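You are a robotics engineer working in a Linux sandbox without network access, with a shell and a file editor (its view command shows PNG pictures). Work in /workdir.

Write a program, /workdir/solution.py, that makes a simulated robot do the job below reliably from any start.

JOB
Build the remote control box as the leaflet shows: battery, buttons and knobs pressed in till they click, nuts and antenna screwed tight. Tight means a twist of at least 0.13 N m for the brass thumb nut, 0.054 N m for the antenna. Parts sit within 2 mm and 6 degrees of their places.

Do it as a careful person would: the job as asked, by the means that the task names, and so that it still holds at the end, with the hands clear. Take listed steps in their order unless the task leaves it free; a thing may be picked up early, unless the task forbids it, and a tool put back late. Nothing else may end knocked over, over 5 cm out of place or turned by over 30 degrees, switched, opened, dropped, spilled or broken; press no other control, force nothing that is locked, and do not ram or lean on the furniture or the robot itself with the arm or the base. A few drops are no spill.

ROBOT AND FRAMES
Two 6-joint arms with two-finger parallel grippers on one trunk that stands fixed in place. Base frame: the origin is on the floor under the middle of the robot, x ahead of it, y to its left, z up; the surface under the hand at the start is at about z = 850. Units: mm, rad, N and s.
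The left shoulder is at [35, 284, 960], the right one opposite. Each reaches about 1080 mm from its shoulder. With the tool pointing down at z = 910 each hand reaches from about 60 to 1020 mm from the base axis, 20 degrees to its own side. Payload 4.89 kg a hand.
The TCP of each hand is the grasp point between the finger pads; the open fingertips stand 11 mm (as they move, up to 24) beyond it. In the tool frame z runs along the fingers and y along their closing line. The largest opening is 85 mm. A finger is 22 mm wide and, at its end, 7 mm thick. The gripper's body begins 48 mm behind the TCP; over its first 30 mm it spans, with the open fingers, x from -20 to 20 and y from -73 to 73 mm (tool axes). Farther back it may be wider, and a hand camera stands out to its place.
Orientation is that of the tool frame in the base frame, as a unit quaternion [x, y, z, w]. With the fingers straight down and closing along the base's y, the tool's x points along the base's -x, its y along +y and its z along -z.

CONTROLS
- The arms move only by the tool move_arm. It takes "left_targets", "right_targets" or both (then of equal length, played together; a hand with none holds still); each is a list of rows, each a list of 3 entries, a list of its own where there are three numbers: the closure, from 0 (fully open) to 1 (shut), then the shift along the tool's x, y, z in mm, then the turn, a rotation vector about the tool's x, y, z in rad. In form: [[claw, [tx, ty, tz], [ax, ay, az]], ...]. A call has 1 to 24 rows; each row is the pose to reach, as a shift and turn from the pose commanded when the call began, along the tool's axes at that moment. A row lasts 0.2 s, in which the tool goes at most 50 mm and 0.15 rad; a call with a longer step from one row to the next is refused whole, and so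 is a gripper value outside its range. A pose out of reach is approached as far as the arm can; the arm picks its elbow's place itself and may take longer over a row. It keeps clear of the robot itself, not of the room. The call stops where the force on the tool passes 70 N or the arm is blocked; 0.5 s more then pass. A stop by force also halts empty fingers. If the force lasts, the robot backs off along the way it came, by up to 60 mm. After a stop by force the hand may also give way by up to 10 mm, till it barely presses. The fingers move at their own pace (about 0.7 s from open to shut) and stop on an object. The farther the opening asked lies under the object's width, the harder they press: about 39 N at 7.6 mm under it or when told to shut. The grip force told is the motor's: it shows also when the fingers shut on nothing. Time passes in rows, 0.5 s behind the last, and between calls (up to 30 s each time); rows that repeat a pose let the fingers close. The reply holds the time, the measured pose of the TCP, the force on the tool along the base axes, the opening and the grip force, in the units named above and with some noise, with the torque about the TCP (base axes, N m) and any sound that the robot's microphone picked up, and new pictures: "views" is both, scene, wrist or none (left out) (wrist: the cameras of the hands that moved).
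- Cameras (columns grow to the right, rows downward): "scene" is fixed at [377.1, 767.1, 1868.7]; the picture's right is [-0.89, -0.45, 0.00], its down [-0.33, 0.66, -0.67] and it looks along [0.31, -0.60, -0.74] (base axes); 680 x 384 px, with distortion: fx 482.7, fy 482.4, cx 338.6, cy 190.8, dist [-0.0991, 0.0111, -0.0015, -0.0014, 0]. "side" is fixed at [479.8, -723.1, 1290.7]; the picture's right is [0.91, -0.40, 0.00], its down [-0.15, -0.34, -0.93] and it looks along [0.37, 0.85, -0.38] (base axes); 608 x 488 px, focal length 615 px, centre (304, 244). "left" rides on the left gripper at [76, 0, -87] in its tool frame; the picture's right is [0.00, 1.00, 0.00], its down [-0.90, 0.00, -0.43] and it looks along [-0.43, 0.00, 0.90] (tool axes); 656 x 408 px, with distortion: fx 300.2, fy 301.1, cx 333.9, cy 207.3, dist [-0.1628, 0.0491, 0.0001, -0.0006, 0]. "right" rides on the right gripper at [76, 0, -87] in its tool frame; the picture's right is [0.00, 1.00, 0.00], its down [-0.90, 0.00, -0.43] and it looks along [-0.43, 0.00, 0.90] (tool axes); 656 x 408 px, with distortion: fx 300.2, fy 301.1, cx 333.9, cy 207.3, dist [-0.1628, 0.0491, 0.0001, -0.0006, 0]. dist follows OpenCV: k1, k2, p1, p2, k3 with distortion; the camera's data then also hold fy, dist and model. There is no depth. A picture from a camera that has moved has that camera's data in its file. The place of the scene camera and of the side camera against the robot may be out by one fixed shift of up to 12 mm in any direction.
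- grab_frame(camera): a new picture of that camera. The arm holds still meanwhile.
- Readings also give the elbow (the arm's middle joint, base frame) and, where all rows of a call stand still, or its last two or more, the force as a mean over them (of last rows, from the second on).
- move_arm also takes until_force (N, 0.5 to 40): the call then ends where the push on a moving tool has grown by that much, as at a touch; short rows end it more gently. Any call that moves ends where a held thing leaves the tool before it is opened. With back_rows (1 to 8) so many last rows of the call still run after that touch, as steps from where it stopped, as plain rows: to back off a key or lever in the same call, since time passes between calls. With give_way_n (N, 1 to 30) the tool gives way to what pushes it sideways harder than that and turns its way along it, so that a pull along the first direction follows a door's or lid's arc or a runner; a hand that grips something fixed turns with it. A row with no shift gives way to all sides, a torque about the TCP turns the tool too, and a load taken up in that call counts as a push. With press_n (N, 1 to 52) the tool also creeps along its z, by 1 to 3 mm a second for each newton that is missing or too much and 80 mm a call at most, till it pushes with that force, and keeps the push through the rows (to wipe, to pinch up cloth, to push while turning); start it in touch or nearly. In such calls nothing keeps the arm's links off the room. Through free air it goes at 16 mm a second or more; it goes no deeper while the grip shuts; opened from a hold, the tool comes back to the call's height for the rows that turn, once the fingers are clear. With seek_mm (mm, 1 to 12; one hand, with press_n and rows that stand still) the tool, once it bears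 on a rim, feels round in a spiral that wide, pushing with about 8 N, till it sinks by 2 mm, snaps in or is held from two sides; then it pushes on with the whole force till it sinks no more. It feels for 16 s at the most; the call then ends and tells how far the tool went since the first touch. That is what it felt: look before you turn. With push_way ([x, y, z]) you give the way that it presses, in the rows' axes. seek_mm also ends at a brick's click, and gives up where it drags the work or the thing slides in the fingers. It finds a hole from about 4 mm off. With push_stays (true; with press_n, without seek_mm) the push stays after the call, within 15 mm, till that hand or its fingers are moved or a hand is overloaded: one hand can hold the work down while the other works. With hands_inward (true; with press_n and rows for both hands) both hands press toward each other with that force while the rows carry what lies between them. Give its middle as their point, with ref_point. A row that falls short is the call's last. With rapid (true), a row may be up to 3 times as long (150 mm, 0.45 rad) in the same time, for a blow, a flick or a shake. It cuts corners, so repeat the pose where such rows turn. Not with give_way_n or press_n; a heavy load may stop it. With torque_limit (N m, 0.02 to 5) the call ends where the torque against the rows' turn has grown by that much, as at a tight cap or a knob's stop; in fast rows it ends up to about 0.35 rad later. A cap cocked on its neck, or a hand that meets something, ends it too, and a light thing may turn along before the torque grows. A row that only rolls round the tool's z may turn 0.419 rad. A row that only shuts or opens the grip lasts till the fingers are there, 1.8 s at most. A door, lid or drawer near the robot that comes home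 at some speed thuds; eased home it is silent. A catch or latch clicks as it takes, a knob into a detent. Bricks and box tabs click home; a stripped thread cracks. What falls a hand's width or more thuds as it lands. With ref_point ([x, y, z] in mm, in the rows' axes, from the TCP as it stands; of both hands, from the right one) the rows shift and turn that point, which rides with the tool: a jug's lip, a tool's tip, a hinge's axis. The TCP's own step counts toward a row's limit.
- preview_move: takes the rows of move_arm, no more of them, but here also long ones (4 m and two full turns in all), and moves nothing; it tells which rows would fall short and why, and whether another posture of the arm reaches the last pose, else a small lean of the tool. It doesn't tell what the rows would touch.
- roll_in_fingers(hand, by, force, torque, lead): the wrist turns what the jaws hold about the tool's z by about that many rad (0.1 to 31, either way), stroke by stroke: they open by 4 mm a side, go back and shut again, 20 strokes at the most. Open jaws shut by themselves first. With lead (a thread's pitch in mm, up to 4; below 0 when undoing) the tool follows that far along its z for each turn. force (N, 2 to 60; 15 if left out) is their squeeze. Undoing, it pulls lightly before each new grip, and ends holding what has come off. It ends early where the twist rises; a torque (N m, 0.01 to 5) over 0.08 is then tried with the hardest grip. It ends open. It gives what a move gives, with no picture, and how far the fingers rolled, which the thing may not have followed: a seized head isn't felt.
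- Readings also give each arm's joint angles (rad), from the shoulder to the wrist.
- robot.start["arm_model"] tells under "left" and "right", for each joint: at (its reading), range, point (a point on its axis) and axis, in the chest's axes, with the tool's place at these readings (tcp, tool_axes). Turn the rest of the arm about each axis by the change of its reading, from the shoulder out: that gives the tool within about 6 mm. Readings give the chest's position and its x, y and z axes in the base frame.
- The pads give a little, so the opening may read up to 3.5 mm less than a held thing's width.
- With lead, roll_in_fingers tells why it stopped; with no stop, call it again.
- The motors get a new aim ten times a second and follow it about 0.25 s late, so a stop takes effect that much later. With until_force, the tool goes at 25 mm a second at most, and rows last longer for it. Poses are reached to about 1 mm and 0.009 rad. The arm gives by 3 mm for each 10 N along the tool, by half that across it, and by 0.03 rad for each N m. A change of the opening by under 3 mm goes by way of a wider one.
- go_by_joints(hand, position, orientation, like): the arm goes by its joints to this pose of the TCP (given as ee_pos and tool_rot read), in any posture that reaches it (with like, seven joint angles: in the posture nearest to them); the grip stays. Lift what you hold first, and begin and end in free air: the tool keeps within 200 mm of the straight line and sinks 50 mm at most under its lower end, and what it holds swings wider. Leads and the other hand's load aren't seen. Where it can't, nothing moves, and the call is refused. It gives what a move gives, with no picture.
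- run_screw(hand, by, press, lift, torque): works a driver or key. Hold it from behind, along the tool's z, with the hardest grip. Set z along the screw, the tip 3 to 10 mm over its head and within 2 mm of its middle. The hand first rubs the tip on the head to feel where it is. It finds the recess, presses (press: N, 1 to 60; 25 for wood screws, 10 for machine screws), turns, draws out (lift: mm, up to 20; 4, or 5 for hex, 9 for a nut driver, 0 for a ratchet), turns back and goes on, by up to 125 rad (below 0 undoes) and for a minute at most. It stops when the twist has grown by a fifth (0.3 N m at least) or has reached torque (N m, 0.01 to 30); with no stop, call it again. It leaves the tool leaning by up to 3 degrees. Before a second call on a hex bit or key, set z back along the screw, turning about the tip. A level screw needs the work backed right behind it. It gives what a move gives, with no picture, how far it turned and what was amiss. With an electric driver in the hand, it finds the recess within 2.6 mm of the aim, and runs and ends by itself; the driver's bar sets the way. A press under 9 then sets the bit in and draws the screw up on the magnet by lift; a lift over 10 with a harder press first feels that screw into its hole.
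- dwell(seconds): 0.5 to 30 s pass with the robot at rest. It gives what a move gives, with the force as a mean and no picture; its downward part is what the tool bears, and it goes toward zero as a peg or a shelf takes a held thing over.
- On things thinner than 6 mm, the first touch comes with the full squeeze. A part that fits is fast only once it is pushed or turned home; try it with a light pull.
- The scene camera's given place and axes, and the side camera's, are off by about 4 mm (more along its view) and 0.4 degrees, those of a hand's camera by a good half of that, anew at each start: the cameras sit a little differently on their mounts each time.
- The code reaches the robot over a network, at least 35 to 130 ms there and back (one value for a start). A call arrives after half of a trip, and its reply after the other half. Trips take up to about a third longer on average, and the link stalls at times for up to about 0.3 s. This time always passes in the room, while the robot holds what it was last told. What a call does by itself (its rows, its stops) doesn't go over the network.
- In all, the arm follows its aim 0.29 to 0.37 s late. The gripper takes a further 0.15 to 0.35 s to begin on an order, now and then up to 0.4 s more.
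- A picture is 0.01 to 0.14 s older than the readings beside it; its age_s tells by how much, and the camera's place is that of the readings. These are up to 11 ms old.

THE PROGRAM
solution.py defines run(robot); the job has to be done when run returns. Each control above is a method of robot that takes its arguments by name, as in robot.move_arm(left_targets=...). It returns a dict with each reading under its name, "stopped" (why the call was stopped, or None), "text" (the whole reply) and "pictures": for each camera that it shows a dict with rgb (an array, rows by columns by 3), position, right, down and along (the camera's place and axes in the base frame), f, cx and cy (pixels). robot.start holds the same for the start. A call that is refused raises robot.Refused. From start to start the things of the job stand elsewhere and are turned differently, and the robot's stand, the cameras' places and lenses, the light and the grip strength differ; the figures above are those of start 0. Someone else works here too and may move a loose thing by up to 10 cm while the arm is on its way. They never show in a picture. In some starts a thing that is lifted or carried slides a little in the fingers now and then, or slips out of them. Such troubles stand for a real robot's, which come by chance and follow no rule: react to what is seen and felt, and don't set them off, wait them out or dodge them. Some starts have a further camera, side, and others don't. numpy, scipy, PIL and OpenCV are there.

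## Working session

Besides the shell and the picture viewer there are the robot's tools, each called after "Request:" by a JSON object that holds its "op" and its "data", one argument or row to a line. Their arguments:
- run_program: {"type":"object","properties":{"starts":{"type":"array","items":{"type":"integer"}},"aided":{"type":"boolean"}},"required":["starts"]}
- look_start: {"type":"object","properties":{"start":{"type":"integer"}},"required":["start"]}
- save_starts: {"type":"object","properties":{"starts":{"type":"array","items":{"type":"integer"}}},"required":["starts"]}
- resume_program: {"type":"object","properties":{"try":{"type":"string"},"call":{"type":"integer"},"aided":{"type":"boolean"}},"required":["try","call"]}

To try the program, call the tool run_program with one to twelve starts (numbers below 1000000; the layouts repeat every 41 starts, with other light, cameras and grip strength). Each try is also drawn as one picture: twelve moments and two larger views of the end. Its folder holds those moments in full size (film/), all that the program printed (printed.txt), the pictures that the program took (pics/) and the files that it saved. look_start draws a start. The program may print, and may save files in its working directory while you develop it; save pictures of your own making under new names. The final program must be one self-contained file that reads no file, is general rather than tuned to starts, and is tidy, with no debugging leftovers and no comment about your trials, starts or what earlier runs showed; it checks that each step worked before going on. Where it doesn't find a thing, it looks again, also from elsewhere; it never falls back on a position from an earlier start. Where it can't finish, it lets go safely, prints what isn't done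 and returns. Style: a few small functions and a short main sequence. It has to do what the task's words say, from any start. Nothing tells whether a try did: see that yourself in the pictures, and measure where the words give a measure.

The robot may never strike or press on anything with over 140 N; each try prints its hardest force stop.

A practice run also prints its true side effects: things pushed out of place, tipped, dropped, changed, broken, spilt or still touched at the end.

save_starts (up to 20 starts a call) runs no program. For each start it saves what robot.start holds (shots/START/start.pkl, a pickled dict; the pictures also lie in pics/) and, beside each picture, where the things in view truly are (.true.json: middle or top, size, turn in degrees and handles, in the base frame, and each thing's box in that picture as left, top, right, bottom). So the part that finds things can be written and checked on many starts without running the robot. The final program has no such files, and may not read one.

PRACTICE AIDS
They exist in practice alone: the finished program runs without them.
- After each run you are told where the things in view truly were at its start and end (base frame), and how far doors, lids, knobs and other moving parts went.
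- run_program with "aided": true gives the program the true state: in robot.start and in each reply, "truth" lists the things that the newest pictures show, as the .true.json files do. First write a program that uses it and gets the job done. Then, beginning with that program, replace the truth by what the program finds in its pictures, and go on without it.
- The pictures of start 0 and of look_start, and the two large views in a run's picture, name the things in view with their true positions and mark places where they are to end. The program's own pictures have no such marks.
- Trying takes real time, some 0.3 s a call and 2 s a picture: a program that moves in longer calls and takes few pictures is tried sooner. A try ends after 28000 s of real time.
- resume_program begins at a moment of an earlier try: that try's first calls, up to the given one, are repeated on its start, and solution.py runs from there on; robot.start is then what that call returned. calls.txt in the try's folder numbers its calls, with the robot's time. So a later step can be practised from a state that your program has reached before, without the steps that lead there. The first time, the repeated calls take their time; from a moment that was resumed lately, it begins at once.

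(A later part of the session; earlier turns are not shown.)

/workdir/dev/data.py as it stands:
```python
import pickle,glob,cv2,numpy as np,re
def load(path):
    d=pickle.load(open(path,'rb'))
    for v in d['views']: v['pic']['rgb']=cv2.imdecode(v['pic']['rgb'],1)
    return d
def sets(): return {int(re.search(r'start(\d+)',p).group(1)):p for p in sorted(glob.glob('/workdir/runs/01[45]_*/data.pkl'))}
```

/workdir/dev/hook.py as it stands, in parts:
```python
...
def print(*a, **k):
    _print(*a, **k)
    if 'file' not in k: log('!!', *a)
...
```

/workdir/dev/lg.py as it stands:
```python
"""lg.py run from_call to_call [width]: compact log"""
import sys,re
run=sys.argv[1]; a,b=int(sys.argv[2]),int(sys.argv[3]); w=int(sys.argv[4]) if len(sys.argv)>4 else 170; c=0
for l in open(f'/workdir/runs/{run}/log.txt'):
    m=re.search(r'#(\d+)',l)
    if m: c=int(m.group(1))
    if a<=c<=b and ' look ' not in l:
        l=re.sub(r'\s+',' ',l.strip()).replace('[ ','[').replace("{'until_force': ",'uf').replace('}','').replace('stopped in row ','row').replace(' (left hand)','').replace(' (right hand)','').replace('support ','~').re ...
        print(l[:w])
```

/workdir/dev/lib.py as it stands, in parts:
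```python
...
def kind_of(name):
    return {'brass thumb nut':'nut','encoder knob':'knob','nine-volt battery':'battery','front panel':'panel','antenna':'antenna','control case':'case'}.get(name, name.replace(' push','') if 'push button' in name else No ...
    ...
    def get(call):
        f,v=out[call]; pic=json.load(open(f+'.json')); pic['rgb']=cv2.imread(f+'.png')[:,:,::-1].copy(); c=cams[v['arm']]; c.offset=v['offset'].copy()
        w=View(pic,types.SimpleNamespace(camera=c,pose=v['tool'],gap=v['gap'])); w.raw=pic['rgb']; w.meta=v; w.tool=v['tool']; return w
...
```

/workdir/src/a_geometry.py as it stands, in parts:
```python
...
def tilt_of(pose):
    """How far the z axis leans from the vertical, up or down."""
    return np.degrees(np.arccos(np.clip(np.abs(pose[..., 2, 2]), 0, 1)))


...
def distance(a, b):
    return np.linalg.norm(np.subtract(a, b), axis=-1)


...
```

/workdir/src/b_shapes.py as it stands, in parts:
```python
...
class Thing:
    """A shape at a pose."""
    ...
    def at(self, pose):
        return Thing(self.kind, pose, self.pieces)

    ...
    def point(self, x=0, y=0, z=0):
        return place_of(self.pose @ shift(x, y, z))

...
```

```bash
cd /workdir; python3 dev/lg.py 018_start3 24 42 230; echo; python3 dev/lg.py 018_start21 24 98 200; echo;  python3 dev/lg.py 018_start21 105 160 200
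```

```text
~find_leaflet leaflet [0.1 100.7 0.8] T59 0.89
< survey +8s cpu 11.9 panel [-210.5 0.4 25.7] T1 (err [-0.5 0.1 -0.8] tt0); red button [378.4 42. 0. ] T0 (err [-0.6 -0.6 -0.3] tt0); battery [237.1 -26.5 9. ] T0 (err [-0.9 1.1 -0.4] tt0); green button [247.8 139. 0. ] T0 (err [-
> look_closely #24 t47
#25 t62 r 12r c0.00 p [240.7 -12.6 960.7] T0.2 Y155 f [-0.2 -0.4 1. ] tz 0.03 g85.1 0.2
#27 t65 r 11r c0.00 p [240.4 -12. 960.5] T0.1 Y65 f [0. -0.9 -0.6] tz 0.01 g85.1 0.0
< look_closely +18s cpu 6.3 battery [237.1 -26.6 9. ] T0 (err [-0.9 1.1 -0.4] tt0)
> next_move #28 t65 (40, -7.8, 12)
< next_move +0s cpu 0.9 right cost 12 direct True T0/0 opening 40
> pick #28 t65
#29 t77 r 19r c0.53 p [235. -34.5 928.5] T0.1 Y-149 f [-0.1 0.2 0.2] tz -0.01 g39.8 0.1
#30 t78 r 1r c0.53 p [235. -34.4 928.8] T0.1 Y-149 f [-0.2 0.8 0.2] tz 0.02 g39.8 0.1
~pick battery [236.9 -26.7 9. ] T0 (err [-0.9 1.3 -0.4] tt0) 0.66
~pick battery [237.1 -26.6 9. ] T0 (err [-0.9 1.1 -0.4] tt0) 0.69
#32 t80 r 6r c0.53 uf6 p [234. -34.2 901.7] T0.1 Y-149 f [0. -0.4 -0.8] tz 0.0 g39.8 0.1
#33 t82 r 3r c0.53 uf6 p [234.3 -34.7 893.8] T0.1 Y-149 f [-0.1 -0.1 0.3] tz 0.01 g39.8 0.0
#34 t83 r 1r c1.00 p [234.4 -34.7 893.8] T0.2 Y-149 f [-0.6 0.1 -0.6] tz -0.02 g26.3 34.6
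#35 t85 r 1r c1.00 p [234.7 -34.8 908.4] T0.1 Y-149 f [-0.9 -0.4 -0.9] tz -0.01 g26.3 34.4
< pick +20s cpu 1.0
#36 t92 r 24r c1.00 p [105.8 -16.5 952.7] T0.1 Y36 f [-0.4 -0.3 -1.2] tz -0.04 g26.3 34.9
#37 t94 r 11r c1.00 p [61.8 -9.9 952.3] T0.1 Y-26 f [0.5 0.3 -0.1] tz 0.01 g0.1 27.4 row10: the held thing left the tool
!! trouble: the right arm was stopped: row10: the held thing left the tool; the commanded pose is now the measured one
> recover #37 t94
#38 t96 r 1r c0.93 p [61.8 -9.7 952.5] T0.1 Y-26 f [-0.1 0.5 -0.8] tz 0.0 g6.1 0.0
#39 t97 r 2r c0.93 p [61.7 -9.8 1012.9] T0.1 Y-26 f [0. 0.1 0.6] tz 0.0 g6.1 0.1
< recover +3s cpu 0.3
> install #39 t97 battery (40, -7.8, 12)
> survey #39 t97
#40 t102 r 19r c0.93 p [199.5 -29.2 1059.8] T0.2 Y114 f [0.7 0.1 0.2] tz -0.01 g6.1 0.1
#42 t104 r 5r c0.93 p [380.6 -29. 1059.6] T0.1 Y104 f [-0.4 0.5 0.4] tz -0.01 g6.1 0.1

~find_leaflet leaflet [0.6 101.2 1.9] T59 0.91
< survey +7s cpu 28.3 panel [-210.6 -0.7 25.5] T0 (err [0.3 0.2 -1. ] tt0); red button [184.3 14.9 9. ] T0 (err [0.6 -0.7 -0.3] tt0); battery [272. -57. 9.] T0 (err [0.6 -1.8 -0.4] tt0); green button 
> look_closely #24 t44
#25 t75 r 10r c0.00 p [256.9 -57.9 960.3] T0.2 Y154 f [0.9 -0.3 -0.7] tz -0.01 g84.9 0.1
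#27 t78 r 11r c0.00 p [257.1 -57.7 960.3] T0.1 Y64 f [-1.3 0.2 -0.7] tz -0.01 g84.9 0.0
< look_closely +34s cpu 7.1 battery [271.9 -57.3 9. ] T0 (err [0.2 -1.7 -0.4] tt0)
> next_move #28 t78 (40, -7.8, 12)
< next_move +0s cpu 2.7 right cost 25 direct True T15/15 opening 40
> pick #28 t78
#29 t90 r 9r c0.53 p [274.6 -57.6 930.7] T15.0 Y3 f [0.4 -1.3 0.4] tz -0.01 g40.6 0.0
#30 t91 r 1r c0.53 p [274.5 -57.5 930.8] T14.9 Y3 f [0.5 0.2 0.1] tz 0.01 g40.6 0.0
~pick battery [271.9 -57.1 9. ] T0 (err [0.4 -1.8 -0.4] tt0) 0.59
~pick battery [271.9 -57.3 9. ] T0 (err [0.2 -1.7 -0.4] tt0) 0.69
#32 t93 r 6r c0.53 uf6 p [274.3 -56.7 904.5] T14.9 Y3 f [0. -0.1 0.6] tz -0.01 g40.6 0.1
#33 t94 r 3r c0.53 uf6 p [274. -57. 896.5] T14.9 Y3 f [-0.2 0.4 -0.2] tz 0.02 g40.6 0.1
#34 t96 r 1r c1.00 p [274.1 -57.1 896.3] T14.9 Y3 f [-0.4 0.5 0.3] tz -0.02 g26.6 24.5
#35 t97 r 1r c1.00 p [274.4 -56.8 911.3] T14.9 Y3 f [-0.8 0.2 -0.4] tz 0.01 g26.6 24.6
< pick +19s cpu 0.8
#36 t100 r 9r c1.00 p [41.9 -8. 915.6] T15.2 Y0 f [0. -0.4 0.4] tz 0.0 g0.1 18.2 row9: the held thing left the tool
!! trouble: the right arm was stopped: row9: the held thing left the tool; the commanded pose is now the measured one
> recover #36 t100
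#37 t102 r 1r c0.93 p [41.8 -8. 915.5] T15.2 Y0 f [0.8 0.2 0.3] tz 0.01 g6.0 0.1
#38 t102 r 2r c0.93 p [44.1 -12.2 974.6] T15.1 Y0 f [0.1 0. -0.2] tz 0.03 g6.0 0.1
< recover +3s cpu 0.3
> install #38 t102 battery (40, -7.8, 12)
> survey #38 t102
#39 t107 r 17r c0.93 p [200.7 -30.2 1060.2] T0.1 Y113 f [0.7 1.1 -0.2] tz 0.02 g6.0 0.0
#41 t109 r 5r c0.93 p [380.2 -30.6 1058.8] T0.5 Y99 f [-0.3 0.8 -0.2] tz 0.03 g6.0 0.1
#43 t111 r 5r c0.93 p [355.9 125.4 1057.3] T10.0 Y99 f [0.1 -0.3 -0.1] tz -0.02 g6.0 0.0
< survey +8s cpu 24.7 panel [-210.6 -0.7 25.5] T0 (err [0.3 0.2 -1. ] tt0); red button [184.1 15. 9. ] T0 (err [0.7 -0.6 -0.2] tt0); battery [166.8 -35.2 9. ] T0 (err [1.2 0.3 -0.4] tt180); green butt
> look_closely #44 t111
#45 t138 r 11r c0.93 p [180.9 -41.2 960.6] T0.3 Y159 f [0.6 0. 0.1] tz 0.03 g6.0 0.1
#47 t141 r 11r c0.93 p [181. -41. 960.6] T0.2 Y69 f [0.1 -0.2 -0.7] tz -0.03 g6.0 0.1
< look_closely +30s cpu 12.1 battery [166.2 -35.2 9. ] T0 (err [1.2 0.9 -0.4] tt180)
> next_move #48 t141 (40, -7.8, 12)
< next_move +0s cpu 1.1 right cost 13 direct True T0/0 opening 33
> pick #48 t141
#49 t158 r 12r c0.61 p [170.3 -36.7 932. ] T0.2 Y158 f [0.6 -0.6 0.3] tz -0.01 g32.8 0.1
#50 t159 r 1r c0.61 p [170.4 -36.7 931.7] T0.2 Y158 f [-1.2 0.1 0.2] tz 0.03 g32.8 0.0
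~pick battery [166.3 -35.3 9. ] T0 (err [1.1 0.9 -0.4] tt180) 0.63
~pick battery [166.2 -35.2 9. ] T0 (err [1.2 0.9 -0.4] tt180) 0.72
#52 t161 r 6r c0.61 uf6 p [170.4 -36.6 903.7] T0.2 Y158 f [0.7 0.1 -0.3] tz 0.01 g32.8 0.1
#53 t162 r 3r c0.61 uf6 p [170.7 -36.5 895.8] T0.0 Y158 f [-0.6 -0.1 -0.1] tz 0.01 g32.8 0.1
#54 t164 r 1r c1.00 p [170.6 -36.5 896. ] T0.2 Y158 f [-0.1 -0.3 0.6] tz 0.03 g26.3 25.0
#55 t165 r 1r c1.00 p [170.8 -36.6 910.7] T0.0 Y158 f [0.5 -0.1 0.7] tz 0.02 g26.3 24.8
< pick +24s cpu 0.8
#56 t170 r 23r c1.00 p [40. -9.2 955.2] T0.3 Y6 f [0.2 -0.2 -0.8] tz 0.01 g0.1 20.3 row23: the held thing left the tool
!! trouble: the right arm was stopped: row23: the held thing left the tool; the commanded pose is now the measured one
> recover #56 t170
#57 t172 r 1r c0.93 p [40.3 -9.1 955.4] T0.3 Y6 f [-0.4 1.1 0.5] tz -0.03 g5.9 0.0
#58 t173 r 2r c0.93 p [39.8 -9.1 1015.2] T0.2 Y6 f [0.5 0.4 0.3] tz 0.0 g5.9 0.0
< recover +3s cpu 0.3
> install #58 t173 battery (40, -7.8, 12)
> survey #58 t173
#59 t177 r 16r c0.93 p [200. -29.3 1060.2] T0.4 Y113 f [0.5 -0.1 1.1] tz 0.03 g5.9 0.0
#61 t179 r 5r c0.93 p [380.1 -30.6 1061.7] T0.1 Y99 f [-0.2 -0.1 -0.5] tz -0.04 g5.9 0.0
#63 t181 r 5r c0.93 p [356.1 125.3 1056.2] T9.8 Y99 f [-0.2 -0.6 0.3] tz 0.01 g5.9 0.1
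< survey +8s cpu 27.8 panel [-210.6 -0.7 25.5] T0 (err [0.3 0.2 -1. ] tt0); red button [230.9 -8.9 9. ] T0 (err [0.6 -1.3 -0.3] tt0); green button [319.2 67.5 12.3] T86 (err [-0.2 0.4 0.4] tt83); blue
> survey #64 t181
#65 t211 r 10r c0.93 p [299.8 -220.1 1059.8] T0.2 Y111 f [-0.4 0.5 0.3] tz 0.02 g5.9 0.0
#67 t213 r 5r c0.93 p [99.3 -198.2 1060.4] T0.1 Y127 f [0.5 0.5 0.7] tz -0.03 g5.9 0.1
#69 t215 r 6r c0.93 p [50.3 -24.3 1058. ] T4.5 Y123 f [0.9 0.3 0.5] tz -0.01 g5.9 0.0
< survey +34s cpu 66.1 panel [-210.6 -0.7 25.5] T0 (err [0.3 0.2 -1. ] tt0); blue button [405.5 60.8 -0. ] T0 (err [-0.2 -0.1 -0.3] tt0); knob [261.9 189.9 -0. ] T0 (err [1.3 0.1 -0.1] tt0); knob [239
> look_closely #70 t215
#71 t248 r 9r c0.93 p [28.5 -9.8 963. ] T0.3 Y168 f [-0.5 -0.5 0.4] tz 0.0 g5.9 0.0
#73 t251 r 11r c0.93 p [27.6 -9.9 962.8] T0.0 Y78 f [-0.8 1. 0.6] tz 0.02 g5.9 0.0
< look_closely +36s cpu 24.5 battery [42.1 -4.8 19.4] T0 (err [1.2 -1.8 -1. ] tt180)
> next_move #74 t251 (40, -7.8, 12)
< next_move +0s cpu 0.3 right cost 9 direct True T0/0 opening 40
> pick #74 t251
#75 t278 r 7r c0.53 p [39.2 -7.2 942.2] T0.4 Y32 f [-0.2 -0.6 0. ] tz 0.03 g40.1 0.1
#76 t279 r 1r c0.53 p [39.1 -7.4 941.8] T0.5 Y32 f [-0.1 -0.3 -0.2] tz -0.05 g40.1 0.0
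~pick battery [42.1 -4.9 19.4] T0 (err [1.1 -1.8 -1. ] tt180) 0.64
~pick battery [42.1 -4.8 19.4] T0 (err [1.2 -1.8 -1. ] tt180) 0.68
#78 t281 r 6r c0.53 uf6 p [38.8 -6.9 913.7] T0.5 Y32 f [-0.1 -0.3 0. ] tz 0.02 g40.1 0.1
#79 t282 r 3r c0.53 uf6 p [38.6 -7. 906.1] T0.5 Y32 f [-0.1 0.2 -0.3] tz 0.01 g40.1 0.0
#80 t284 r 1r c1.00 p [38.6 -7. 906.2] T0.5 Y32 f [-0.1 -0.4 1.7] tz 0.03 g26.3 25.0
#81 t285 r 1r c1.00 p [37.6 -7.1 920.4] T0.5 Y32 f [0.9 -0.5 -0.5] tz 0.0 g26.3 24.8
< pick +34s cpu 0.7
#82 t287 r 6r c1.00 p [35.9 -7.3 913.4] T0.1 Y-0 f [1.2 0.1 -0.8] tz -0.02 g26.3 24.7
> insert #82 t287 (40, -7.8, 12)
> line_up #82 t287 (40, -7.8, 12)
~line_up battery [39.6 -6.8 27. ] T1 (err [0.4 -1.7 -0.4] tt180) 0.63
~line_up case [0.6 0.5 0. ] T0 (err [0.8 -1. 0. ] tt0) 0.63
< line_up +0s cpu 0.3 move [-0.01 -0.61 -16.42] box [778.76 68.97 850. ] held at [-3.9 0. 36.8]
#84 t288 r 1r c1.00 p [36.3 -8.2 908.8] T0.6 Y-0 f [-1.3 -0.5 -1.2] tz -0.01 g26.3 24.5
#85 t290 r 6r c1.00 uf8 p [36.1 -8.5 901.9] T0.7 Y-0 f [-0.4 -0.1 0.2] tz -0.04 g26.3 24.7
#86 t292 r 6r c1.00 uf16 p [35.9 -8.3 899.1] T0.5 Y-0 f [-1.7 -0.7 10. ] tz 0.01 g26.3 24.8
#87 t294 r 1r c0.62 p [35.9 -8.3 899.1] T0.6 Y-0 f [-0.1 1. 1.5] tz 0.02 g31.7 0.1
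#88 t294 r 1r c0.62 p [36.1 -7.8 915.6] T0.6 Y-0 f [-0.4 -0.2 0. ] tz -0.02 g31.7 0.0
< insert +8s cpu 0.4
> press_home #88 t294 battery (40, -7.8, 12)
#89 t296 r 1r c1.00 p [35.9 -8. 915.8] T0.7 Y-0 f [-0.5 -0.3 -0.2] tz 0.02 g0.1 20.2
#90 t297 r 2r c1.00 p [40.4 -7.2 922.2] T0.2 Y5 f [0.2 -0.1 0.2] tz 0.03 g0.1 20.3
#91 t301 r 15r c1.00 uf15 p [39.6 -7.9 904.3] T0.2 Y5 f [-0.2 -0.5 2. ] tz 0.0 g0.1 20.4 row15: TOUCH
#92 t302 r 1r c1.00 p [41.2 -8. 921.3] T0.2 Y5 f [-0.4 0.1 -0.7] tz -0.02 g0.1 19.6
#93 t306 r 17r c1.00 uf25 p [40.7 -7.7 904.2] T0.2 Y5 f [-1.3 -0.3 2.9] tz 0.01 g0.1 20.6 row17: TOUCH
#94 t307 r 1r c1.00 p [40.9 -7.7 920.7] T0.2 Y5 f [-0.4 0. 0.3] tz 0.02 g0.1 20.8
#95 t312 r 21r c1.00 uf40 p [40.4 -6.9 904.4] T0.4 Y5 f [0.1 -0.7 4.9] tz -0.01 g0.1 20.9 row21: TOUCH
#96 t313 r 1r c1.00 p [40.2 -7. 920.9] T0.3 Y5 f [0.6 0.1 -0.4] tz 0.0 g0.1 20.3
!! trouble: the battery did not click home
> recover #96 t313
#97 t314 r 1r c0.93 p [40.1 -7. 921.1] T0.3 Y5 f [-0.1 0.8 -0.5] tz -0.02 g6.2 0.1
#98 t316 r 2r c0.93 p [39.6 -7.9 981. ] T0.0 Y5 f [0.2 0.9 0.4] tz 0.01 g6.2 0.0
< recover +3s cpu 0.4
!! GIVING UP ('battery', (40, -7.8, 12))
> install #98 t316 panel (0, 0, 58)
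> measure_box #98 t316 (-45, 45)

#106 t335 l 12r c0.00 p [-210.2 -0.2 995.8] T0.2 Y34 f [0.5 0.3 0.2] tz -0.01 g85.0 0.0
~look_closely panel [-210. -0.5 25.3] T0 (err [0.3 -0. -1.2] tt0) 0.72
< look_closely +6s cpu 0.8 panel [-210. -0.5 25.3] T0 (err [0.3 -0. -1.2] tt0)
> next_move #107 t335 (0, 0, 58)
< next_move +0s cpu 0.2 left cost 3 direct True T0/0 opening 20
> pick #107 t335
#108 t339 l 9r c0.76 p [-207.5 -7.2 953.5] T0.3 Y90 f [-0.5 -0.2 -0.2] tz -0.01 g19.8 0.1
#109 t340 l 1r c0.76 p [-207.6 -7.1 953.6] T0.4 Y90 f [0.3 0.6 -0.5] tz -0.01 g19.8 0.0
~pick panel [-210.2 -0.4 25.3] T0 (err [0.4 0.1 -1.2] tt0) 0.71
~pick panel [-210. -0.5 25.3] T0 (err [0.3 -0. -1.2] tt0) 0.72
#111 t342 l 6r c0.76 uf6 p [-208.2 -6.5 925.8] T0.4 Y90 f [-0.1 -0.7 -1.1] tz -0.01 g19.8 0.1
#112 t343 l 3r c0.76 uf6 p [-208.3 -6.7 917.4] T0.3 Y90 f [-0.4 0.2 0.1] tz -0.02 g19.8 0.0
#113 t345 l 1r c1.00 p [-208.3 -6.8 917.5] T0.3 Y90 f [-0.4 0. 0.7] tz -0.02 g6.7 24.6
#114 t346 l 1r c1.00 p [-208. -6.4 931.9] T0.3 Y90 f [-0.3 -0.2 -2.2] tz -0.01 g6.7 24.4
< pick +11s cpu 0.9
#115 t348 l 9r c1.00 p [-55.4 -6.6 985.6] T0.2 Y90 f [-0.2 -0.3 0.5] tz 0.04 g0.0 19.5 row8: the held thing left the tool
!! trouble: the left arm was stopped: row8: the held thing left the tool; the commanded pose is now the measured one
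> recover #115 t348
< recover +0s cpu 0.2
> install #115 t348 panel (0, 0, 58)
> measure_box #115 t348 (-45, 45)
#116 t350 l 4r c1.00 p [-1.6 0.3 1009.7] T0.2 Y109 f [-0.2 -0.6 0.2] tz 0.02 g0.0 20.0
#118 t353 l 11r c1.00 p [-1.7 -0.1 1010.2] T0.1 Y19 f [0.6 0.6 0.5] tz 0.02 g0.0 20.0
~measure_box case [0. -0.1 -0. ] T0 (err [0.4 -0.1 -0. ] tt0) 0.7
< measure_box +5s cpu 0.7
> find_panel #119 t353
#120 t358 l 20r c1.00 p [-528.9 -460.8 1123.9] T0.3 Y90 f [1.1 0.2 -0.1] tz -0.02 g0.0 20.1
#121 t362 r 18r c0.93 p [355.3 127.5 1061.3] T10.0 Y99 f [0.7 0.1 -0.1] tz 0.05 g6.2 0.0
#123 t365 r 5r c0.93 p [380.9 -29.6 1065.2] T0.2 Y99 f [1.1 -0.5 0.2] tz 0.01 g6.2 0.0
#125 t368 r 5r c0.93 p [200.8 -30.3 1065. ] T0.2 Y113 f [-0.4 -0.5 0. ] tz -0.01 g6.2 0.1
< find_panel +15s cpu 1.8 blue button [405.9 60.4 -0. ] T0 (err [-0.2 -0.1 -0.3] tt0); knob [262.4 189.5 -0. ] T0 (err [1.3 0.1 -0.1] tt0); knob [239.4 144.9 -0. ] T0 (err [0.8 0.2 -0.1] tt0); red but
> find_panel #126 t368
#127 t370 r 5r c0.93 p [50.1 -24. 1063.5] T4.8 Y122 f [0. -0.9 -0.2] tz 0.02 g6.2 0.0
#129 t373 r 6r c0.93 p [101.3 -199.6 1063. ] T0.4 Y127 f [-0.5 0.6 0.3] tz 0.03 g6.2 0.0
#131 t376 r 6r c0.93 p [300.3 -220.2 1065.4] T0.1 Y111 f [-0.3 -0.5 -0.1] tz -0.01 g6.2 0.1
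< find_panel +9s cpu 2.9 blue button [405.9 60.4 -0. ] T0 (err [-0.2 -0.1 -0.3] tt0); knob [262.4 189.5 -0. ] T0 (err [1.3 0.1 -0.1] tt0); knob [239.4 144.9 -0. ] T0 (err [0.8 0.2 -0.1] tt0); red butt
> find_panel #132 t376
#133 t380 r 13r c0.93 p [671.8 -457.3 1119.5] T0.4 Y90 f [-0.6 0.3 -0.2] tz 0.02 g6.2 0.1
#134 t384 l 17r c1.00 p [-330.9 126.1 1064.2] T10.0 Y89 f [-0.5 0.4 -0.5] tz -0.02 g0.0 20.4
#136 t388 l 6r c1.00 p [-221.7 -19.9 1066.9] T0.3 Y79 f [-0.9 -0.4 0.2] tz 0.0 g0.0 19.9
< find_panel +12s cpu 3.9 blue button [405.9 60.4 -0. ] T0 (err [-0.2 -0.1 -0.3] tt0); knob [262.4 189.5 -0. ] T0 (err [1.3 0.1 -0.1] tt0); knob [239.4 144.9 -0. ] T0 (err [0.8 0.2 -0.1] tt0); red but
> look_closely #137 t388
#138 t393 l 8r c1.00 p [-211.3 -1.2 994.6] T0.1 Y34 f [-0.3 -0.2 0.5] tz 0.0 g0.0 19.4
#140 t396 l 12r c1.00 p [-211.3 -1.2 993.6] T0.3 Y124 f [0.1 -0.5 0.7] tz 0.02 g0.0 20.7
~look_closely panel [-210.9 -0.6 25.6] T0 (err [0.2 -0.2 -0.9] tt0) 0.72
< look_closely +8s cpu 0.6 panel [-210.9 -0.6 25.6] T0 (err [0.2 -0.2 -0.9] tt0)
> next_move #141 t396 (0, 0, 58)
< next_move +0s cpu 0.2 left cost 3 direct True T0/0 opening 20
> pick #141 t396
#142 t399 l 7r c0.76 p [-209.6 -6.5 952.5] T0.1 Y90 f [-0.4 0.1 0.1] tz 0.0 g19.8 0.1
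#143 t400 l 1r c0.76 p [-209.7 -6.4 952.6] T0.1 Y90 f [0.2 0.5 0.1] tz 0.02 g19.8 0.1
~pick panel [-210.9 -0.6 25.6] T0 (err [0.2 -0.2 -0.9] tt0) 0.75
~pick panel [-210.9 -0.6 25.6] T0 (err [0.2 -0.2 -0.9] tt0) 0.72
#145 t402 l 6r c0.76 uf6 p [-209.7 -6.6 925.1] T0.1 Y90 f [-0.9 0.1 -0.2] tz 0.01 g19.8 0.1
#146 t404 l 3r c0.76 uf6 p [-209.6 -6.6 916.2] T0.1 Y90 f [0.9 0.8 -0.4] tz -0.02 g19.8 0.2
#147 t405 l 1r c1.00 p [-209.5 -6.7 916.4] T0.6 Y90 f [-1.5 -0.2 1.2] tz -0.03 g6.3 24.4
#148 t406 l 1r c1.00 p [-210. -7. 930.9] T0.5 Y90 f [0.8 0. -2.2] tz -0.02 g6.3 24.1
< pick +10s cpu 1.1
#149 t409 l 9r c1.00 p [2.4 -6.6 965.2] T0.2 Y90 f [1.4 0.4 -1.7] tz 0.04 g6.3 24.6
> insert #149 t409 (0, 0, 58)
> line_up #149 t409 (0, 0, 58)
~line_up panel [-0. -0.3 74.4] T1 (err [1.1 -0. -1.1] tt0) 0.76
< line_up +0s cpu 0.8 move [-0.42 -0.77 -16.21] box [778.37 69.91 850. ] held at [-6. 2. 40.8]
#151 t411 l 1r c1.00 p [1.9 -6.4 960.2] T0.7 Y90 f [-0.3 0.6 -2.1] tz 0.0 g6.3 23.8
#152 t413 l 6r c1.00 uf8 p [2.2 -6.4 951.4] T0.6 Y90 f [-0.2 -0.7 -1.8] tz 0.04 g6.3 24.6
#153 t414 l 6r c1.00 uf6 p [2.3 -6.4 948.5] T0.6 Y90 f [-0.2 0. 1.7] tz -0.04 g6.3 24.3 row5: TOUCH
#154 t416 l 1r c0.86 p [2.3 -6.4 948.5] T0.6 Y90 f [0.6 0.1 -0.2] tz 0.03 g12.0 0.1
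#155 t417 l 1r c0.86 p [2.3 -6.3 971.9] T0.7 Y90 f [-1. 0.6 -0.1] tz 0.01 g12.0 0.0
< insert +8s cpu 0.8
> check_panel #155 t417 (0, 0, 58)
#156 t418 l 5r c0.86 p [0. 0.1 1028. ] T0.3 Y109 f [0. -0.3 -0.2] tz 0.02 g12.0 0.1
#158 t422 l 11r c0.86 p [-0.1 0.2 1028. ] T0.1 Y19 f [0. -0.6 0.1] tz 0.01 g12.0 0.0
~check_panel panel [0.2 -0.6 57.9] T0 (err [-0.2 -0.3 -0.6] tt0) 0.7
< check_panel +5s cpu 1.2
< install +73s cpu 13.5
> install #159 t422 nut (82, 43, 58)
> look_closely #159 t422
#160 t428 l 20r c0.86 p [-530.9 -458.2 1120.8] T0.4 Y90 f [0.3 0.5 0.6] tz 0.0 g12.0 0.1
```

```bash
cd /workdir; python3 dev/lg.py 018_start33 366 409 230; echo; python3 dev/lg.py 018_start33 435 446 230; echo; python3 dev/lg.py 018_start27 388 414 230; cat runs/018_start3/printed.txt | tail -30; ls runs/018_start3
```

```text
#366 t1087 r 1r c1.00 p [-25.2 6.6 958. ] T0.3 Y170 f [0.2 0.6 0.4] tz 0.02 g0.0 23.6
< press_home +7s cpu 0.3
< install +65s cpu 9.6
> install #366 t1087 blue button (-26, -32, 38)
> look_closely #366 t1087
#367 t1091 r 13r c1.00 p [363.2 177.7 958.8] T0.4 Y145 f [0.5 -0.7 0.5] tz 0.0 g0.0 23.4
#369 t1094 r 11r c1.00 p [365. 178.6 959.6] T0.1 Y55 f [0.4 0.1 -0.5] tz 0.04 g0.0 22.9
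< look_closely +7s cpu 3.2 blue button [365.8 176.8 -0. ] T0 (err [-1. -0.7 -0.3] tt0)
> next_move #370 t1094 (-26, -32, 38)
< next_move +0s cpu 0.5 right cost 5 direct True T0/0 opening 42
> pick #370 t1094
#371 t1100 r 6r c0.51 p [366.6 178.8 927.2] T0.2 Y90 f [0.5 0.6 -0.2] tz 0.01 g42.1 0.1
#372 t1101 r 1r c0.51 p [366.7 178.8 926.7] T0.2 Y90 f [0.7 -1.1 0. ] tz 0.0 g42.1 0.0
~pick blue button [365.7 176.7 -0. ] T0 (err [-1.1 -0.6 -0.3] tt0) 0.48
~pick blue button [365.8 176.8 -0. ] T0 (err [-1. -0.7 -0.3] tt0) 0.57
#374 t1103 r 6r c0.51 uf6 p [365.6 177.7 898.3] T0.2 Y90 f [0.3 -0.2 -0.7] tz -0.01 g42.1 0.1
#375 t1104 r 3r c0.51 uf6 p [366.3 176.9 890.3] T0.2 Y90 f [0. 0.3 0.3] tz -0.01 g42.1 0.1
#376 t1106 r 1r c1.00 p [366.2 176.8 890.4] T0.2 Y90 f [-0.1 -0.6 1. ] tz 0.01 g27.5 28.7
#377 t1107 r 1r c1.00 p [366.3 176.6 905.8] T0.2 Y90 f [-0.3 -0.1 -0.4] tz 0.0 g27.5 28.6
< pick +13s cpu 0.7
#378 t1110 r 18r c1.00 p [150.4 62.8 995.1] T0.3 Y153 f [0.8 -2. -1.4] tz -0.01 g0.0 23.4 heard: thud | row13: the held thing left the tool
!! trouble: the right arm was stopped: row13: the held thing left the tool; the commanded pose is now the measured one
> recover #378 t1110
< recover +0s cpu 0.3
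> install #378 t1110 blue button (-26, -32, 38)
> survey #378 t1110
#379 t1112 r 6r c1.00 p [201.7 -30.6 1062.5] T0.2 Y120 f [0.2 0.6 -0.4] tz 0.03 g0.0 23.0
#381 t1114 r 6r c1.00 p [379.5 -32. 1061.2] T0.2 Y103 f [0.5 0.4 0.1] tz 0.01 g0.0 23.9
#383 t1117 r 6r c1.00 p [351. 158.4 1061.4] T0.4 Y101 f [-0.3 -0.1 0.4] tz 0.01 g0.0 23.8
< survey +6s cpu 28.4 knob [-187.9 -28.4 19. ] T85 (err [-94.7 327.1 2.8] tt0); knob [-298.8 4.4 19. ] T83 (err [-59.1 437.2 2.9] tt0); knob [-299.4 53.4 19.2] T85 (err [-9.8 436.8 2.9] tt0); red button [241.9 171.4 12. ] T86 (err
> look_closely #384 t1117
#385 t1147 r 5r c1.00 p [271.4 153.5 948.9] T10.0 Y108 f [-1. 0.1 0.1] tz 0.01 g0.0 23.3
#387 t1151 r 14r c1.00 p [280.4 158.7 949.1] T9.8 Y-142 f [0.1 -0.3 -0.2] tz -0.01 g0.0 23.6
#389 t1157 r 24r c1.00 p [276.8 54.1 949.3] T9.7 Y47 f [0.6 0.3 -0.5] tz -0.06 g0.0 23.5
#390 t1160 r 10r c1.00 p [272.4 151.3 948.8] T9.9 Y-3 f [0.7 0.2 -0.6] tz 0.02 g0.0 23.6
< look_closely +43s cpu 13.9 blue button [266.6 167.9 -0. ] T0 (err [-0.8 -0.4 -0.3] tt180)
> next_move #391 t1160 (-26, -32, 38)
< next_move +0s cpu 3.2 right cost 9 direct True T5/5 opening 42
> pick #391 t1160
#392 t1182 r 24r c0.51 p [267.7 133.2 948.9] T5.0 Y155 f [0. 0. 0.7] tz -0.03 g42.0 0.0
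#393 t1183 r 2r c0.51 p [267.6 166.7 925.6] T5.0 Y155 f [0.3 0.4 -0.7] tz 0.01 g42.0 0.0
#394 t1184 r 1r c0.51 p [268. 166.8 925.5] T5.1 Y155 f [-0.4 0. 1. ] tz -0.01 g42.0 0.1
~pick blue button [266.9 167.7 -0. ] T0 (err [-1. -0.6 -0.3] tt180) 0.4
~pick blue button [266.6 167.9 -0. ] T0 (err [-0.8 -0.4 -0.3] tt180) 0.44
#396 t1186 r 6r c0.51 uf6 p [269.5 167. 897.7] T5.0 Y155 f [-0.7 0.2 0.1] tz 0.02 g42.0 0.1
#397 t1187 r 3r c0.51 uf6 p [269.4 166.8 889.3] T5.0 Y155 f [0.1 0.2 0.6] tz -0.01 g42.0 0.1
#398 t1189 r 1r c1.00 p [269.4 166.7 889.4] T5.0 Y155 f [0.1 -0.1 -0.4] tz -0.05 g22.9 29.2
!! trouble: the fingers did not get the blue button
> recover #398 t1189
#399 t1191 r 1r c0.66 p [269.4 166.7 889.4] T5.0 Y155 f [-0.7 0.1 0.5] tz -0.02 g28.6 0.0
#400 t1192 r 2r c0.66 p [268.2 164.5 950.6] T5.0 Y155 f [-0.1 0.5 0.6] tz 0.0 g28.6 0.0
< recover +3s cpu 0.3
> install #400 t1192 blue button (-26, -32, 38)
> look_closely #400 t1192
#401 t1193 r 2r c0.66 p [266.9 166.8 958.6] T0.3 Y153 f [0. 0.1 0.5] tz 0.02 g28.6 0.0
#403 t1197 r 13r c0.66 p [277.8 139.3 953.3] T20.1 Y65 f [-0.5 0.5 -0.4] tz -0.02 g28.6 0.1
< look_closely +5s cpu 6.5 blue button [266. 167. 27.5] T0 (err [-0.6 0.2 -0.3] tt180)
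> next_move #404 t1197 (-26, -32, 38)
< next_move +0s cpu 3.8 right cost 42 direct False T65/30 opening 42
> pick #404 t1197
#405 t1211 r 14r c0.51 p [282.2 173.7 910.9] T65.2 Y20 f [-0.4 0.2 -0.3] tz 0.02 g41.9 0.1
#406 t1212 r 1r c0.51 p [282.2 173.5 910.9] T65.0 Y20 f [0.2 0.5 0.1] tz -0.01 g41.9 0.1
~pick blue button [265.8 167.4 26.6] T0 (err [-0.2 0.4 -1.2] tt180) 0.27
~pick blue button [266. 167. 27.5] T0 (err [-0.6 0.2 -0.3] tt180) 0.55
!! trouble: the blue button is not where it was
> recover #407 t1212
#408 t1213 r 1r c0.44 p [282.2 173.5 910.9] T65.0 Y20 f [0.3 0.3 0.1] tz 0.03 g48.2 0.0
#409 t1215 r 2r c0.44 p [281.9 173.1 971.9] T65.0 Y20 f [0.9 -0.4 -0.3] tz -0.01 g48.2 0.1
< recover +3s cpu 0.3
!! GIVING UP ('blue button', (-26, -32, 38))
> install #409 t1215 green button (-62, 6, 38)
> look_closely #409 t1215

#435 t1256 r 1r c1.00 p [-61.6 6.3 957.3] T0.0 Y170 f [0.2 0.6 0.2] tz 0.02 g0.1 23.1
< press_home +7s cpu 0.2
< install +42s cpu 5.7
> install #435 t1256 red button (-62, -32, 38)
> look_closely #435 t1256
#436 t1260 r 12r c1.00 p [245.3 157.2 943.2] T24.9 Y110 f [0.5 0.8 -0.5] tz -0.02 g0.1 22.9
#438 t1265 r 16r c1.00 p [249.7 143.6 937.4] T35.1 Y-136 f [0.4 -0.9 0.7] tz 0.0 g0.1 23.1
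#440 t1271 r 24r c1.00 p [246.6 154.8 1004. ] T26.7 Y43 f [0. -0.2 -0.1] tz 0.0 g0.1 23.5
#441 t1273 r 7r c1.00 p [244.4 157. 942.5] T25.0 Y-2 f [0. -0.1 -0.6] tz 0.01 g0.1 22.8
< look_closely +17s cpu 16.8 red button [239. 176.6 11. ] T86 (err [-1. 0.1 -1. ] tt83)
> next_move #442 t1273 (-62, -32, 38)
< next_move +0s cpu 9.8 None
!! trouble: the red button cannot be grasped where it lies
> recover #442 t1273
#443 t1300 r 1r c0.93 p [244.5 157. 942.6] T25.0 Y-2 f [0.1 -0.6 0. ] tz 0.0 g5.8 0.0
#444 t1301 r 2r c0.93 p [245.4 132.3 1001.4] T25.0 Y-2 f [0.3 -0.2 -0.4] tz -0.01 g5.8 0.1
< recover +27s cpu 0.3
> install #444 t1301 red button (-62, -32, 38)
> look_closely #444 t1301
#445 t1302 r 3r c0.93 p [243.7 159. 945.3] T25.0 Y-2 f [0.2 -0.4 -0.7] tz 0.02 g5.8 0.0

#388 t846 r 1r c0.69 p [-82. 43.2 957.3] T30.0 Y89 f [0.1 0.4 -0.3] tz 0.01 g25.5 0.1
< screw_on +357s cpu 1.7
< install +393s cpu 11.5
> install #388 t846 yellow button (-26, 6, 38)
> look_closely #388 t846
#389 t850 r 13r c0.69 p [271.3 174.6 955.9] T15.1 Y48 f [0.5 0.2 0.4] tz -0.01 g25.5 0.1
#391 t854 r 13r c0.69 p [254.3 191. 958.3] T0.3 Y137 f [0.2 0.4 -0.8] tz 0.02 g25.5 0.0
< look_closely +8s cpu 1.3 yellow button [254.3 190. -0. ] T0 (err [0.5 0.2 -0.3] tt0)
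> next_move #392 t854 (-26, 6, 38)
< next_move +0s cpu 0.6 right cost 9 direct True T10/10 opening 42
> pick #392 t854
#393 t858 r 6r c0.51 p [257.5 189.4 925.3] T10.1 Y105 f [-0.2 -0.4 0.8] tz 0.04 g41.4 0.0
#394 t859 r 1r c0.51 p [257.5 189.5 925.2] T10.1 Y105 f [0.6 0.3 1.2] tz 0.0 g41.4 0.0
~pick yellow button [254.2 189.8 -0. ] T0 (err [0.3 0.4 -0.3] tt0) 0.59
~pick yellow button [254.3 190. -0. ] T0 (err [0.5 0.2 -0.3] tt0) 0.61
#396 t861 r 6r c0.51 uf6 p [256.9 189. 897.2] T10.1 Y105 f [0.4 -0.4 -0.7] tz 0.01 g41.4 0.0
#397 t862 r 3r c0.51 uf6 p [256.8 188.8 889.7] T10.1 Y105 f [0.2 0.2 0.1] tz -0.01 g41.4 0.0
#398 t864 r 1r c1.00 p [256.8 188.8 889.8] T10.1 Y105 f [0.5 -0.6 -0.5] tz 0.01 g27.7 27.2
#399 t865 r 1r c1.00 p [257.1 188.8 904. ] T10.0 Y105 f [0.1 -1.3 -0.9] tz 0.02 g27.7 26.5
< pick +11s cpu 0.8
#400 t868 r 14r c1.00 p [155.4 116.4 1034.9] T9.6 Y113 f [1. 0.6 -0.1] tz -0.01 g0.3 18.8 heard: thud | row9: the held thing left the tool
!! trouble: the right arm was stopped: row9: the held thing left the tool; the commanded pose is now the measured one
> recover #400 t868
< recover +0s cpu 0.3
> install #400 t868 yellow button (-26, 6, 38)
> survey #400 t868
#401 t870 r 5r c1.00 p [202.8 -27.9 1057.7] T0.1 Y109 f [0.2 -0.3 0.3] tz -0.01 g0.3 19.6
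#403 t873 r 6r c1.00 p [380.6 -27.8 1060.4] T0.1 Y100 f [0.6 -0.8 0.6] tz 0.01 g0.3 19.4
#405 t876 r 5r c1.00 p [352.2 161.2 1060.6] T0.1 Y89 f [0.8 -0.1 0.4] tz -0.02 g0.3 19.3
< survey +8s cpu 14.3 red button [132. 57.6 9. ] T0 (err [1.6 -0.6 -0.3] tt0); green button [194.1 66.9 9. ] T0 (err [0.9 -0.8 -0.3] tt0); blue button [266.6 -39.1 9. ] T0 (err [0.8 -0.2 -0.3] tt0); yellow button [201. 211.4 -0. ]
> look_closely #406 t876
#407 t893 r 10r c1.00 p [231.4 186.1 950.4] T24.8 Y136 f [1.2 0.6 0.3] tz 0.01 g0.3 19.5
#409 t897 r 12r c1.00 p [245.3 175. 967.7] T30.0 Y53 f [0.9 0. 0.5] tz -0.01 g0.3 18.8
< look_closely +22s cpu 10.0 yellow button [201.3 210.3 27.5] T0 (err [0.4 0. -0.3] tt180)
> next_move #410 t897 (-26, 6, 38)
< next_move +0s cpu 0.8 None
!! trouble: the yellow button cannot be grasped where it lies
> recover #410 t897
#411 t909 r 1r c0.93 p [245.3 175.1 967.6] T30.0 Y53 f [-0.4 -0.2 0.4] tz 0.02 g6.3 0.0
#412 t910 r 2r c0.93 p [268.3 177. 1027.4] T30.1 Y53 f [-0.9 -0.5 0.7] tz 0.01 g6.3 0.0
< recover +13s cpu 0.3
> install #412 t910 yellow button (-26, 6, 38)
> look_closely #412 t910
#413 t913 r 9r c0.93 p [235.8 181.7 938. ] T30.0 Y93 f [0.9 0.1 0. ] tz 0.0 g6.3 0.0
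trouble: the right arm was stopped: stopped in row 10 (right hand): the held thing left the tool; the commanded pose is now the measured one
trouble: no battery is to be seen
trouble: no battery is to be seen
trouble: the nut does not take the thread
trouble: the nut did not screw down
trouble: row 1 steps farther than a row can; nothing moved
clock 1403.2 cpu 598
calls.txt
dev.pkl
film
film.png
log.txt
pics
printed.txt
solution.py
```

```bash
cd /workdir; cat > dev/held.py <<'EOF'
from lib import *
import sys
for run in sys.argv[1:]:
    d=pickle.load(open(f'/workdir/runs/{run}/dev.pkl','rb')); last=None
    for v in d['views']:
        if not v['held']: last=None; continue
        kind,hp=v['held']; t=Thing(kind,v['tool']@hp); c=t.at(np.eye(4)).corners; mid=t.point(*(c.min(0)+c.max(0))/2)
        same=[u for u in v['truth'] if kind_of(u['name'])==kind]
        if not same or last==kind: continue
        last=kind
        u=min(same,key=lambda u:distance(u['centre'],mid))
        e=(np.array(u['centre'])-mid)@v['tool'][:3,:3]
        print(run[9:],v['call'],kind[:6],e.round(1),'tilt',u.get('tilt'),'pred',round(float(tilt_of(t.pose))),'hand',round(float(tilt_of(v['tool']))),end=' | ')
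    print()
EOF
cd dev; OMP_NUM_THREADS=1 python3 held.py 018_start{33,0,8,14,4,3,27,21}; python3 -c "
import pickle
d=pickle.load(open('/workdir/runs/018_start27/dev.pkl','rb'))
for t in d['views'][-1]['truth']: print(t)
" | cut -c1-330
```

```text
33 37 batter [ 2.1  0.  -1. ] tilt 0 pred 0 hand 15 | 33 60 panel [-0.5 -0.2 -0.8] tilt 0 pred 0 hand 0 | 33 83 nut [-0.8 -0.2 -0.6] tilt 0 pred 0 hand 0 | 33 177 nut [-1.  -0.1 -0.4] tilt 0 pred 0 hand 0 | 33 352 yellow [-1.1  0.4 -0.3] tilt 1 pred 0 hand 0 | 33 422 green  [-0.2 -0.6 -0.9] tilt 1 pred 0 hand 0 | 33 473 knob [-0.2 -0.2 -0.4] tilt 1 pred 0 hand 0 | 
0 37 batter [2.5 0.3 0.1] tilt 0 pred 0 hand 10 | 0 61 panel [ 0.9  0.4 -1.1] tilt 2 pred 0 hand 0 | 0 85 nut [ 1.4  0.2 -0.1] tilt 1 pred 0 hand 15 | 0 174 nut [ 0.3  0.5 -0.1] tilt 0 pred 0 hand 10 | 0 227 nut [ 1.2 -0.5 -0. ] tilt 0 pred 0 hand 0 | 0 329 nut [1.  0.5 0.3] tilt 0 pred 0 hand 0 | 0 355 yellow [-0.4 -0.   0.2] tilt 1 pred 0 hand 10 | 0 378 blue b [-0.1 -0.5 -0.7] tilt 0 pred 0 hand 20 | 0 401 green  [ 1.3  0.5 -0.2] tilt 3 pred 0 hand 0 | 0 424 red bu [ 1.3  0.2 -0.1] tilt 0 pred 0 hand 20 | 0 453 knob [ 0.6  0.1 -0.4] tilt 0 pred 0 hand 15 | 0 471 knob [ 0.1  0.2 -0.1] tilt 0 pred 0 hand 5 | 0 489 knob [ 0.5 -0.2  0. ] tilt 1 pred 0 hand 0 | 0 509 antenn [ 1.2  0.4 -0.2] tilt 1 pred 0 hand 20 | 0 530 antenn [0.7 0.2 0.4] tilt 0 pred 0 hand 0 | 
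8 55 batter [ 0.7 -0.  -0. ] tilt 0 pred 0 hand 0 | 8 85 panel [-0.3  0.2  1.1] tilt 0 pred 0 hand 5 | 8 108 nut [ 0.4 -0.3 -0.3] tilt 1 pred 0 hand 0 | 8 194 nut [-0.  -0.3  0.4] tilt 0 pred 0 hand 5 | 8 255 nut [ 0.2 -0.  -0.1] tilt 1 pred 0 hand 20 | 8 406 nut [ 3.1 -0.   0.9] tilt 6 pred 1 hand 20 | 8 457 yellow [-0.3 -0.2 -0.4] tilt 0 pred 0 hand 0 | 8 480 yellow [ 0.8 -0.3  0.2] tilt 0 pred 0 hand 0 | 8 503 yellow [0.8 0.1 0.2] tilt 0 pred 0 hand 0 | 8 545 blue b [ 0.8 -0.3  0.5] tilt 0 pred 0 hand 0 | 
14 38 batter [0.1 0.1 0.6] tilt 0 pred 0 hand 0 | 14 70 panel [-0.  -0.7  0.5] tilt 1 pred 0 hand 16 | 14 93 nut [-0.8  0.6 -0.1] tilt 0 pred 0 hand 0 | 14 122 nut [-1.1  0.  -0.4] tilt 1 pred 0 hand 0 | 14 156 nut [-0.3  0.2  0.4] tilt 0 pred 0 hand 30 | 14 286 nut [3.1 0.  1.6] tilt 4 pred 0 hand 30 | 14 304 nut [-9.5 -2.3 62.3] tilt 3 pred 37 hand 15 | 14 359 yellow [ 0.3  0.1 -1.9] tilt 1 pred 0 hand 15 | 14 419 blue b [-1.2 -0.1 -0.5] tilt 3 pred 0 hand 10 | 
4 39 batter [ 1.9  0.2 -0.7] tilt 0 pred 0 hand 15 | 4 61 panel [ 1.1  0.1 -0. ] tilt 0 pred 0 hand 5 | 4 85 nut [-0.7  0.3 -0.1] tilt 0 pred 0 hand 5 | 4 158 nut [-0.7  0.2 -0.2] tilt 1 pred 0 hand 0 | 4 190 nut [-0.6 -0.2  0.3] tilt 2 pred 0 hand 0 | 4 219 nut [-0.5 -0.4  0.7] tilt 1 pred 0 hand 20 | 4 276 nut [-0.5  0.1  0.6] tilt 0 pred 0 hand 20 | 4 423 nut [-0.5  0.3  3.3] tilt 3 pred 0 hand 15 | 4 450 yellow [-0.7  0.2 -0.8] tilt 2 pred 0 hand 10 | 4 476 blue b [-0.9 -0.2 -0.8] tilt 0 pred 0 hand 10 | 4 504 green  [-0.9 -0.3  0.2] tilt 0 pred 0 hand 0 | 4 528 red bu [ 0.6  0.1 -0.9] tilt 1 pred 0 hand 0 | 4 559 knob [-0.3  0.4 -0.4] tilt 0 pred 0 hand 0 | 4 595 knob [-0.8 -0.  -0.6] tilt 0 pred 0 hand 0 | 
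3 142 panel [ 0.2 -0.3 -0. ] tilt 1 pred 0 hand 5 | 3 165 nut [-0.9  0.6 -2.8] tilt 0 pred 0 hand 0 | 3 217 nut [-0.4  0.5 -0.2] tilt 0 pred 0 hand 0 | 3 290 nut [-0.6  0.4 -0.3] tilt 0 pred 0 hand 0 | 3 390 nut [ 0.3 -0.2  0.7] tilt 4 pred 0 hand 0 | 
27 37 batter [ 1.5 -0.2  0.5] tilt 1 pred 0 hand 0 | 27 62 panel [ 0.1 -0.3 -0.7] tilt 0 pred 0 hand 33 | 27 85 nut [0.9 0.3 0.7] tilt 0 pred 0 hand 0 | 27 155 nut [ 1.2  0.4 -0.8] tilt 2 pred 0 hand 0 | 27 191 nut [1.9 0.1 0.1] tilt 3 pred 0 hand 30 | 27 434 blue b [-0.   0.2 -0.3] tilt 0 pred 0 hand 5 | 27 456 green  [ 0.8 -0.4 -0.4] tilt 0 pred 0 hand 15 | 27 478 red bu [ 1.5  0.3 -1.1] tilt 1 pred 0 hand 15 | 27 500 knob [ 1.1 -0.3 -0.5] tilt 1 pred 0 hand 0 | 27 518 knob [ 0.7 -0.3 -0.6] tilt 0 pred 0 hand 0 | 27 536 knob [ 0.8  0.5 -0.2] tilt 0 pred 0 hand 0 | 27 554 antenn [ 0.7  0.3 -0.4] tilt 0 pred 0 hand 0 | 27 587 antenn [ 1.1  0.4 -0.9] tilt 1 pred 0 hand 0 | 27 644 antenn [ 0.   0.3 -0.5] tilt 1 pred 0 hand 0 | 
21 83 batter [ 1.8  0.1 -0.8] tilt 180 pred 0 hand 0 | 21 150 panel [ 0.9  0.5 -1.1] tilt 0 pred 0 hand 0 | 21 191 nut [ 0.2 -0.4 -0.8] tilt 0 pred 0 hand 0 | 21 277 nut [ 0.2 -0.4 -0.5] tilt 1 pred 0 hand 0 | 21 308 nut [ 0.1  0.3 -0.3] tilt 0 pred 0 hand 0 | 21 332 nut [1.  0.3 0.3] tilt 1 pred 0 hand 0 | 21 409 yellow [ 0.9 -0.8  1.4] tilt 1 pred 0 hand 5 | 21 431 blue b [1.  0.2 0.2] tilt 0 pred 0 hand 0 | 21 485 green  [1.2 0.5 0.3] tilt 0 pred 0 hand 0 | 21 508 red bu [ 0.1 -0.6  0.5] tilt 0 pred 0 hand 0 | 21 530 knob [ 0.7 -0.4  0.3] tilt 0 pred 0 hand 0 | 21 548 knob [-0.   0.2 -0.1] tilt 1 pred 0 hand 10 | 
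{'name': 'front panel', 'centre': [882.0, -78.0, 916.0], 'size': [190.0, 116.0, 39.0], 'yaw': -135.0, 'tilt': 0, 'foot_top_z': [896.0, 935.0]}
{'name': 'nine-volt battery', 'centre': [848.0, -100.0, 872.0], 'size': [48.0, 26.0, 18.0], 'yaw': -135.0, 'tilt': 1, 'foot_top_z': [863.0, 881.0]}
{'name': 'brass thumb nut', 'centre': [855.0, -166.0, 914.0], 'size': [20.0, 20.0, 12.0], 'yaw': 65.0, 'tilt': 0, 'foot_top_z': [908.0, 920.0]}
{'name': 'brass thumb nut', 'centre': [971.0, -50.0, 914.0], 'size': [20.0, 20.0, 12.0], 'yaw': -50.0, 'tilt': 0, 'foot_top_z': [908.0, 920.0]}
{'name': 'green push button', 'centre': [930.0, -38.0, 902.0], 'size': [28.0, 28.0, 28.0], 'yaw': 81.0, 'tilt': 0, 'foot_top_z': [888.0, 916.0]}
{'name': 'yellow push button', 'centre': [886.0, -369.0, 864.0], 'size': [28.0, 28.0, 28.0], 'yaw': 19.0, 'tilt': 180, 'foot_top_z': [850.0, 878.0]}
{'name': 'red push button', 'centre': [903.0, -11.0, 902.0], 'size': [28.0, 28.0, 28.0], 'yaw': 9.0, 'tilt': 0, 'foot_top_z': [888.0, 916.0]}
{'name': 'blue push button', 'centre': [878.0, -37.0, 902.0], 'size': [28.0, 28.0, 28.0], 'yaw': -56.0, 'tilt': 0, 'foot_top_z': [888.0, 916.0]}
{'name': 'encoder knob', 'centre': [807.0, -105.0, 919.0], 'size': [20.0, 20.0, 16.0], 'yaw': -151.0, 'tilt': 0, 'foot_top_z': [911.0, 927.0]}
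{'name': 'encoder knob', 'centre': [850.0, -118.0, 919.0], 'size': [20.0, 20.0, 16.0], 'yaw': 40.0, 'tilt': 0, 'foot_top_z': [911.0, 927.0]}
{'name': 'encoder knob', 'centre': [837.0, -75.0, 919.0], 'size': [20.0, 20.0, 16.0], 'yaw': 51.0, 'tilt': 0, 'foot_top_z': [911.0, 927.0]}
{'name': 'antenna', 'centre': [888.0, -133.0, 954.0], 'size': [15.0, 15.0, 65.0], 'yaw': -116.0, 'tilt': 1, 'foot_top_z': [921.0, 987.0]}
{'name': 'control case', 'centre': [882.0, -77.0, 886.0], 'size': [190.0, 116.0, 54.0], 'yaw': -135.0, 'tilt': 0, 'foot_top_z': [859.0, 913.0]}
{'name': 'green project board', 'centre': [882.0, -77.0, 861.0], 'size': [624.0, 184.0, 23.0], 'yaw': -135.0, 'tilt': 0, 'foot_top_z': [850.0, 873.0]}
{'name': 'remote control leaflet', 'centre': [1038.0, -209.0, 983.0], 'size': [420.0, 193.0, 265.0], 'yaw': -135.0, 'tilt': 0, 'foot_top_z': [850.0, 1115.0]}
{'name': 'second-lowest-row far-right drawer', 'centre': [1053.0, -457.0, 950.0], 'handles': [[999.0, -403.0, 977.0]], 'moves': 'slides', 'axis': [-0.71, 0.71, 0.0], 'now': 0.0, 'shut_open': [0.0, 118.0]}
```

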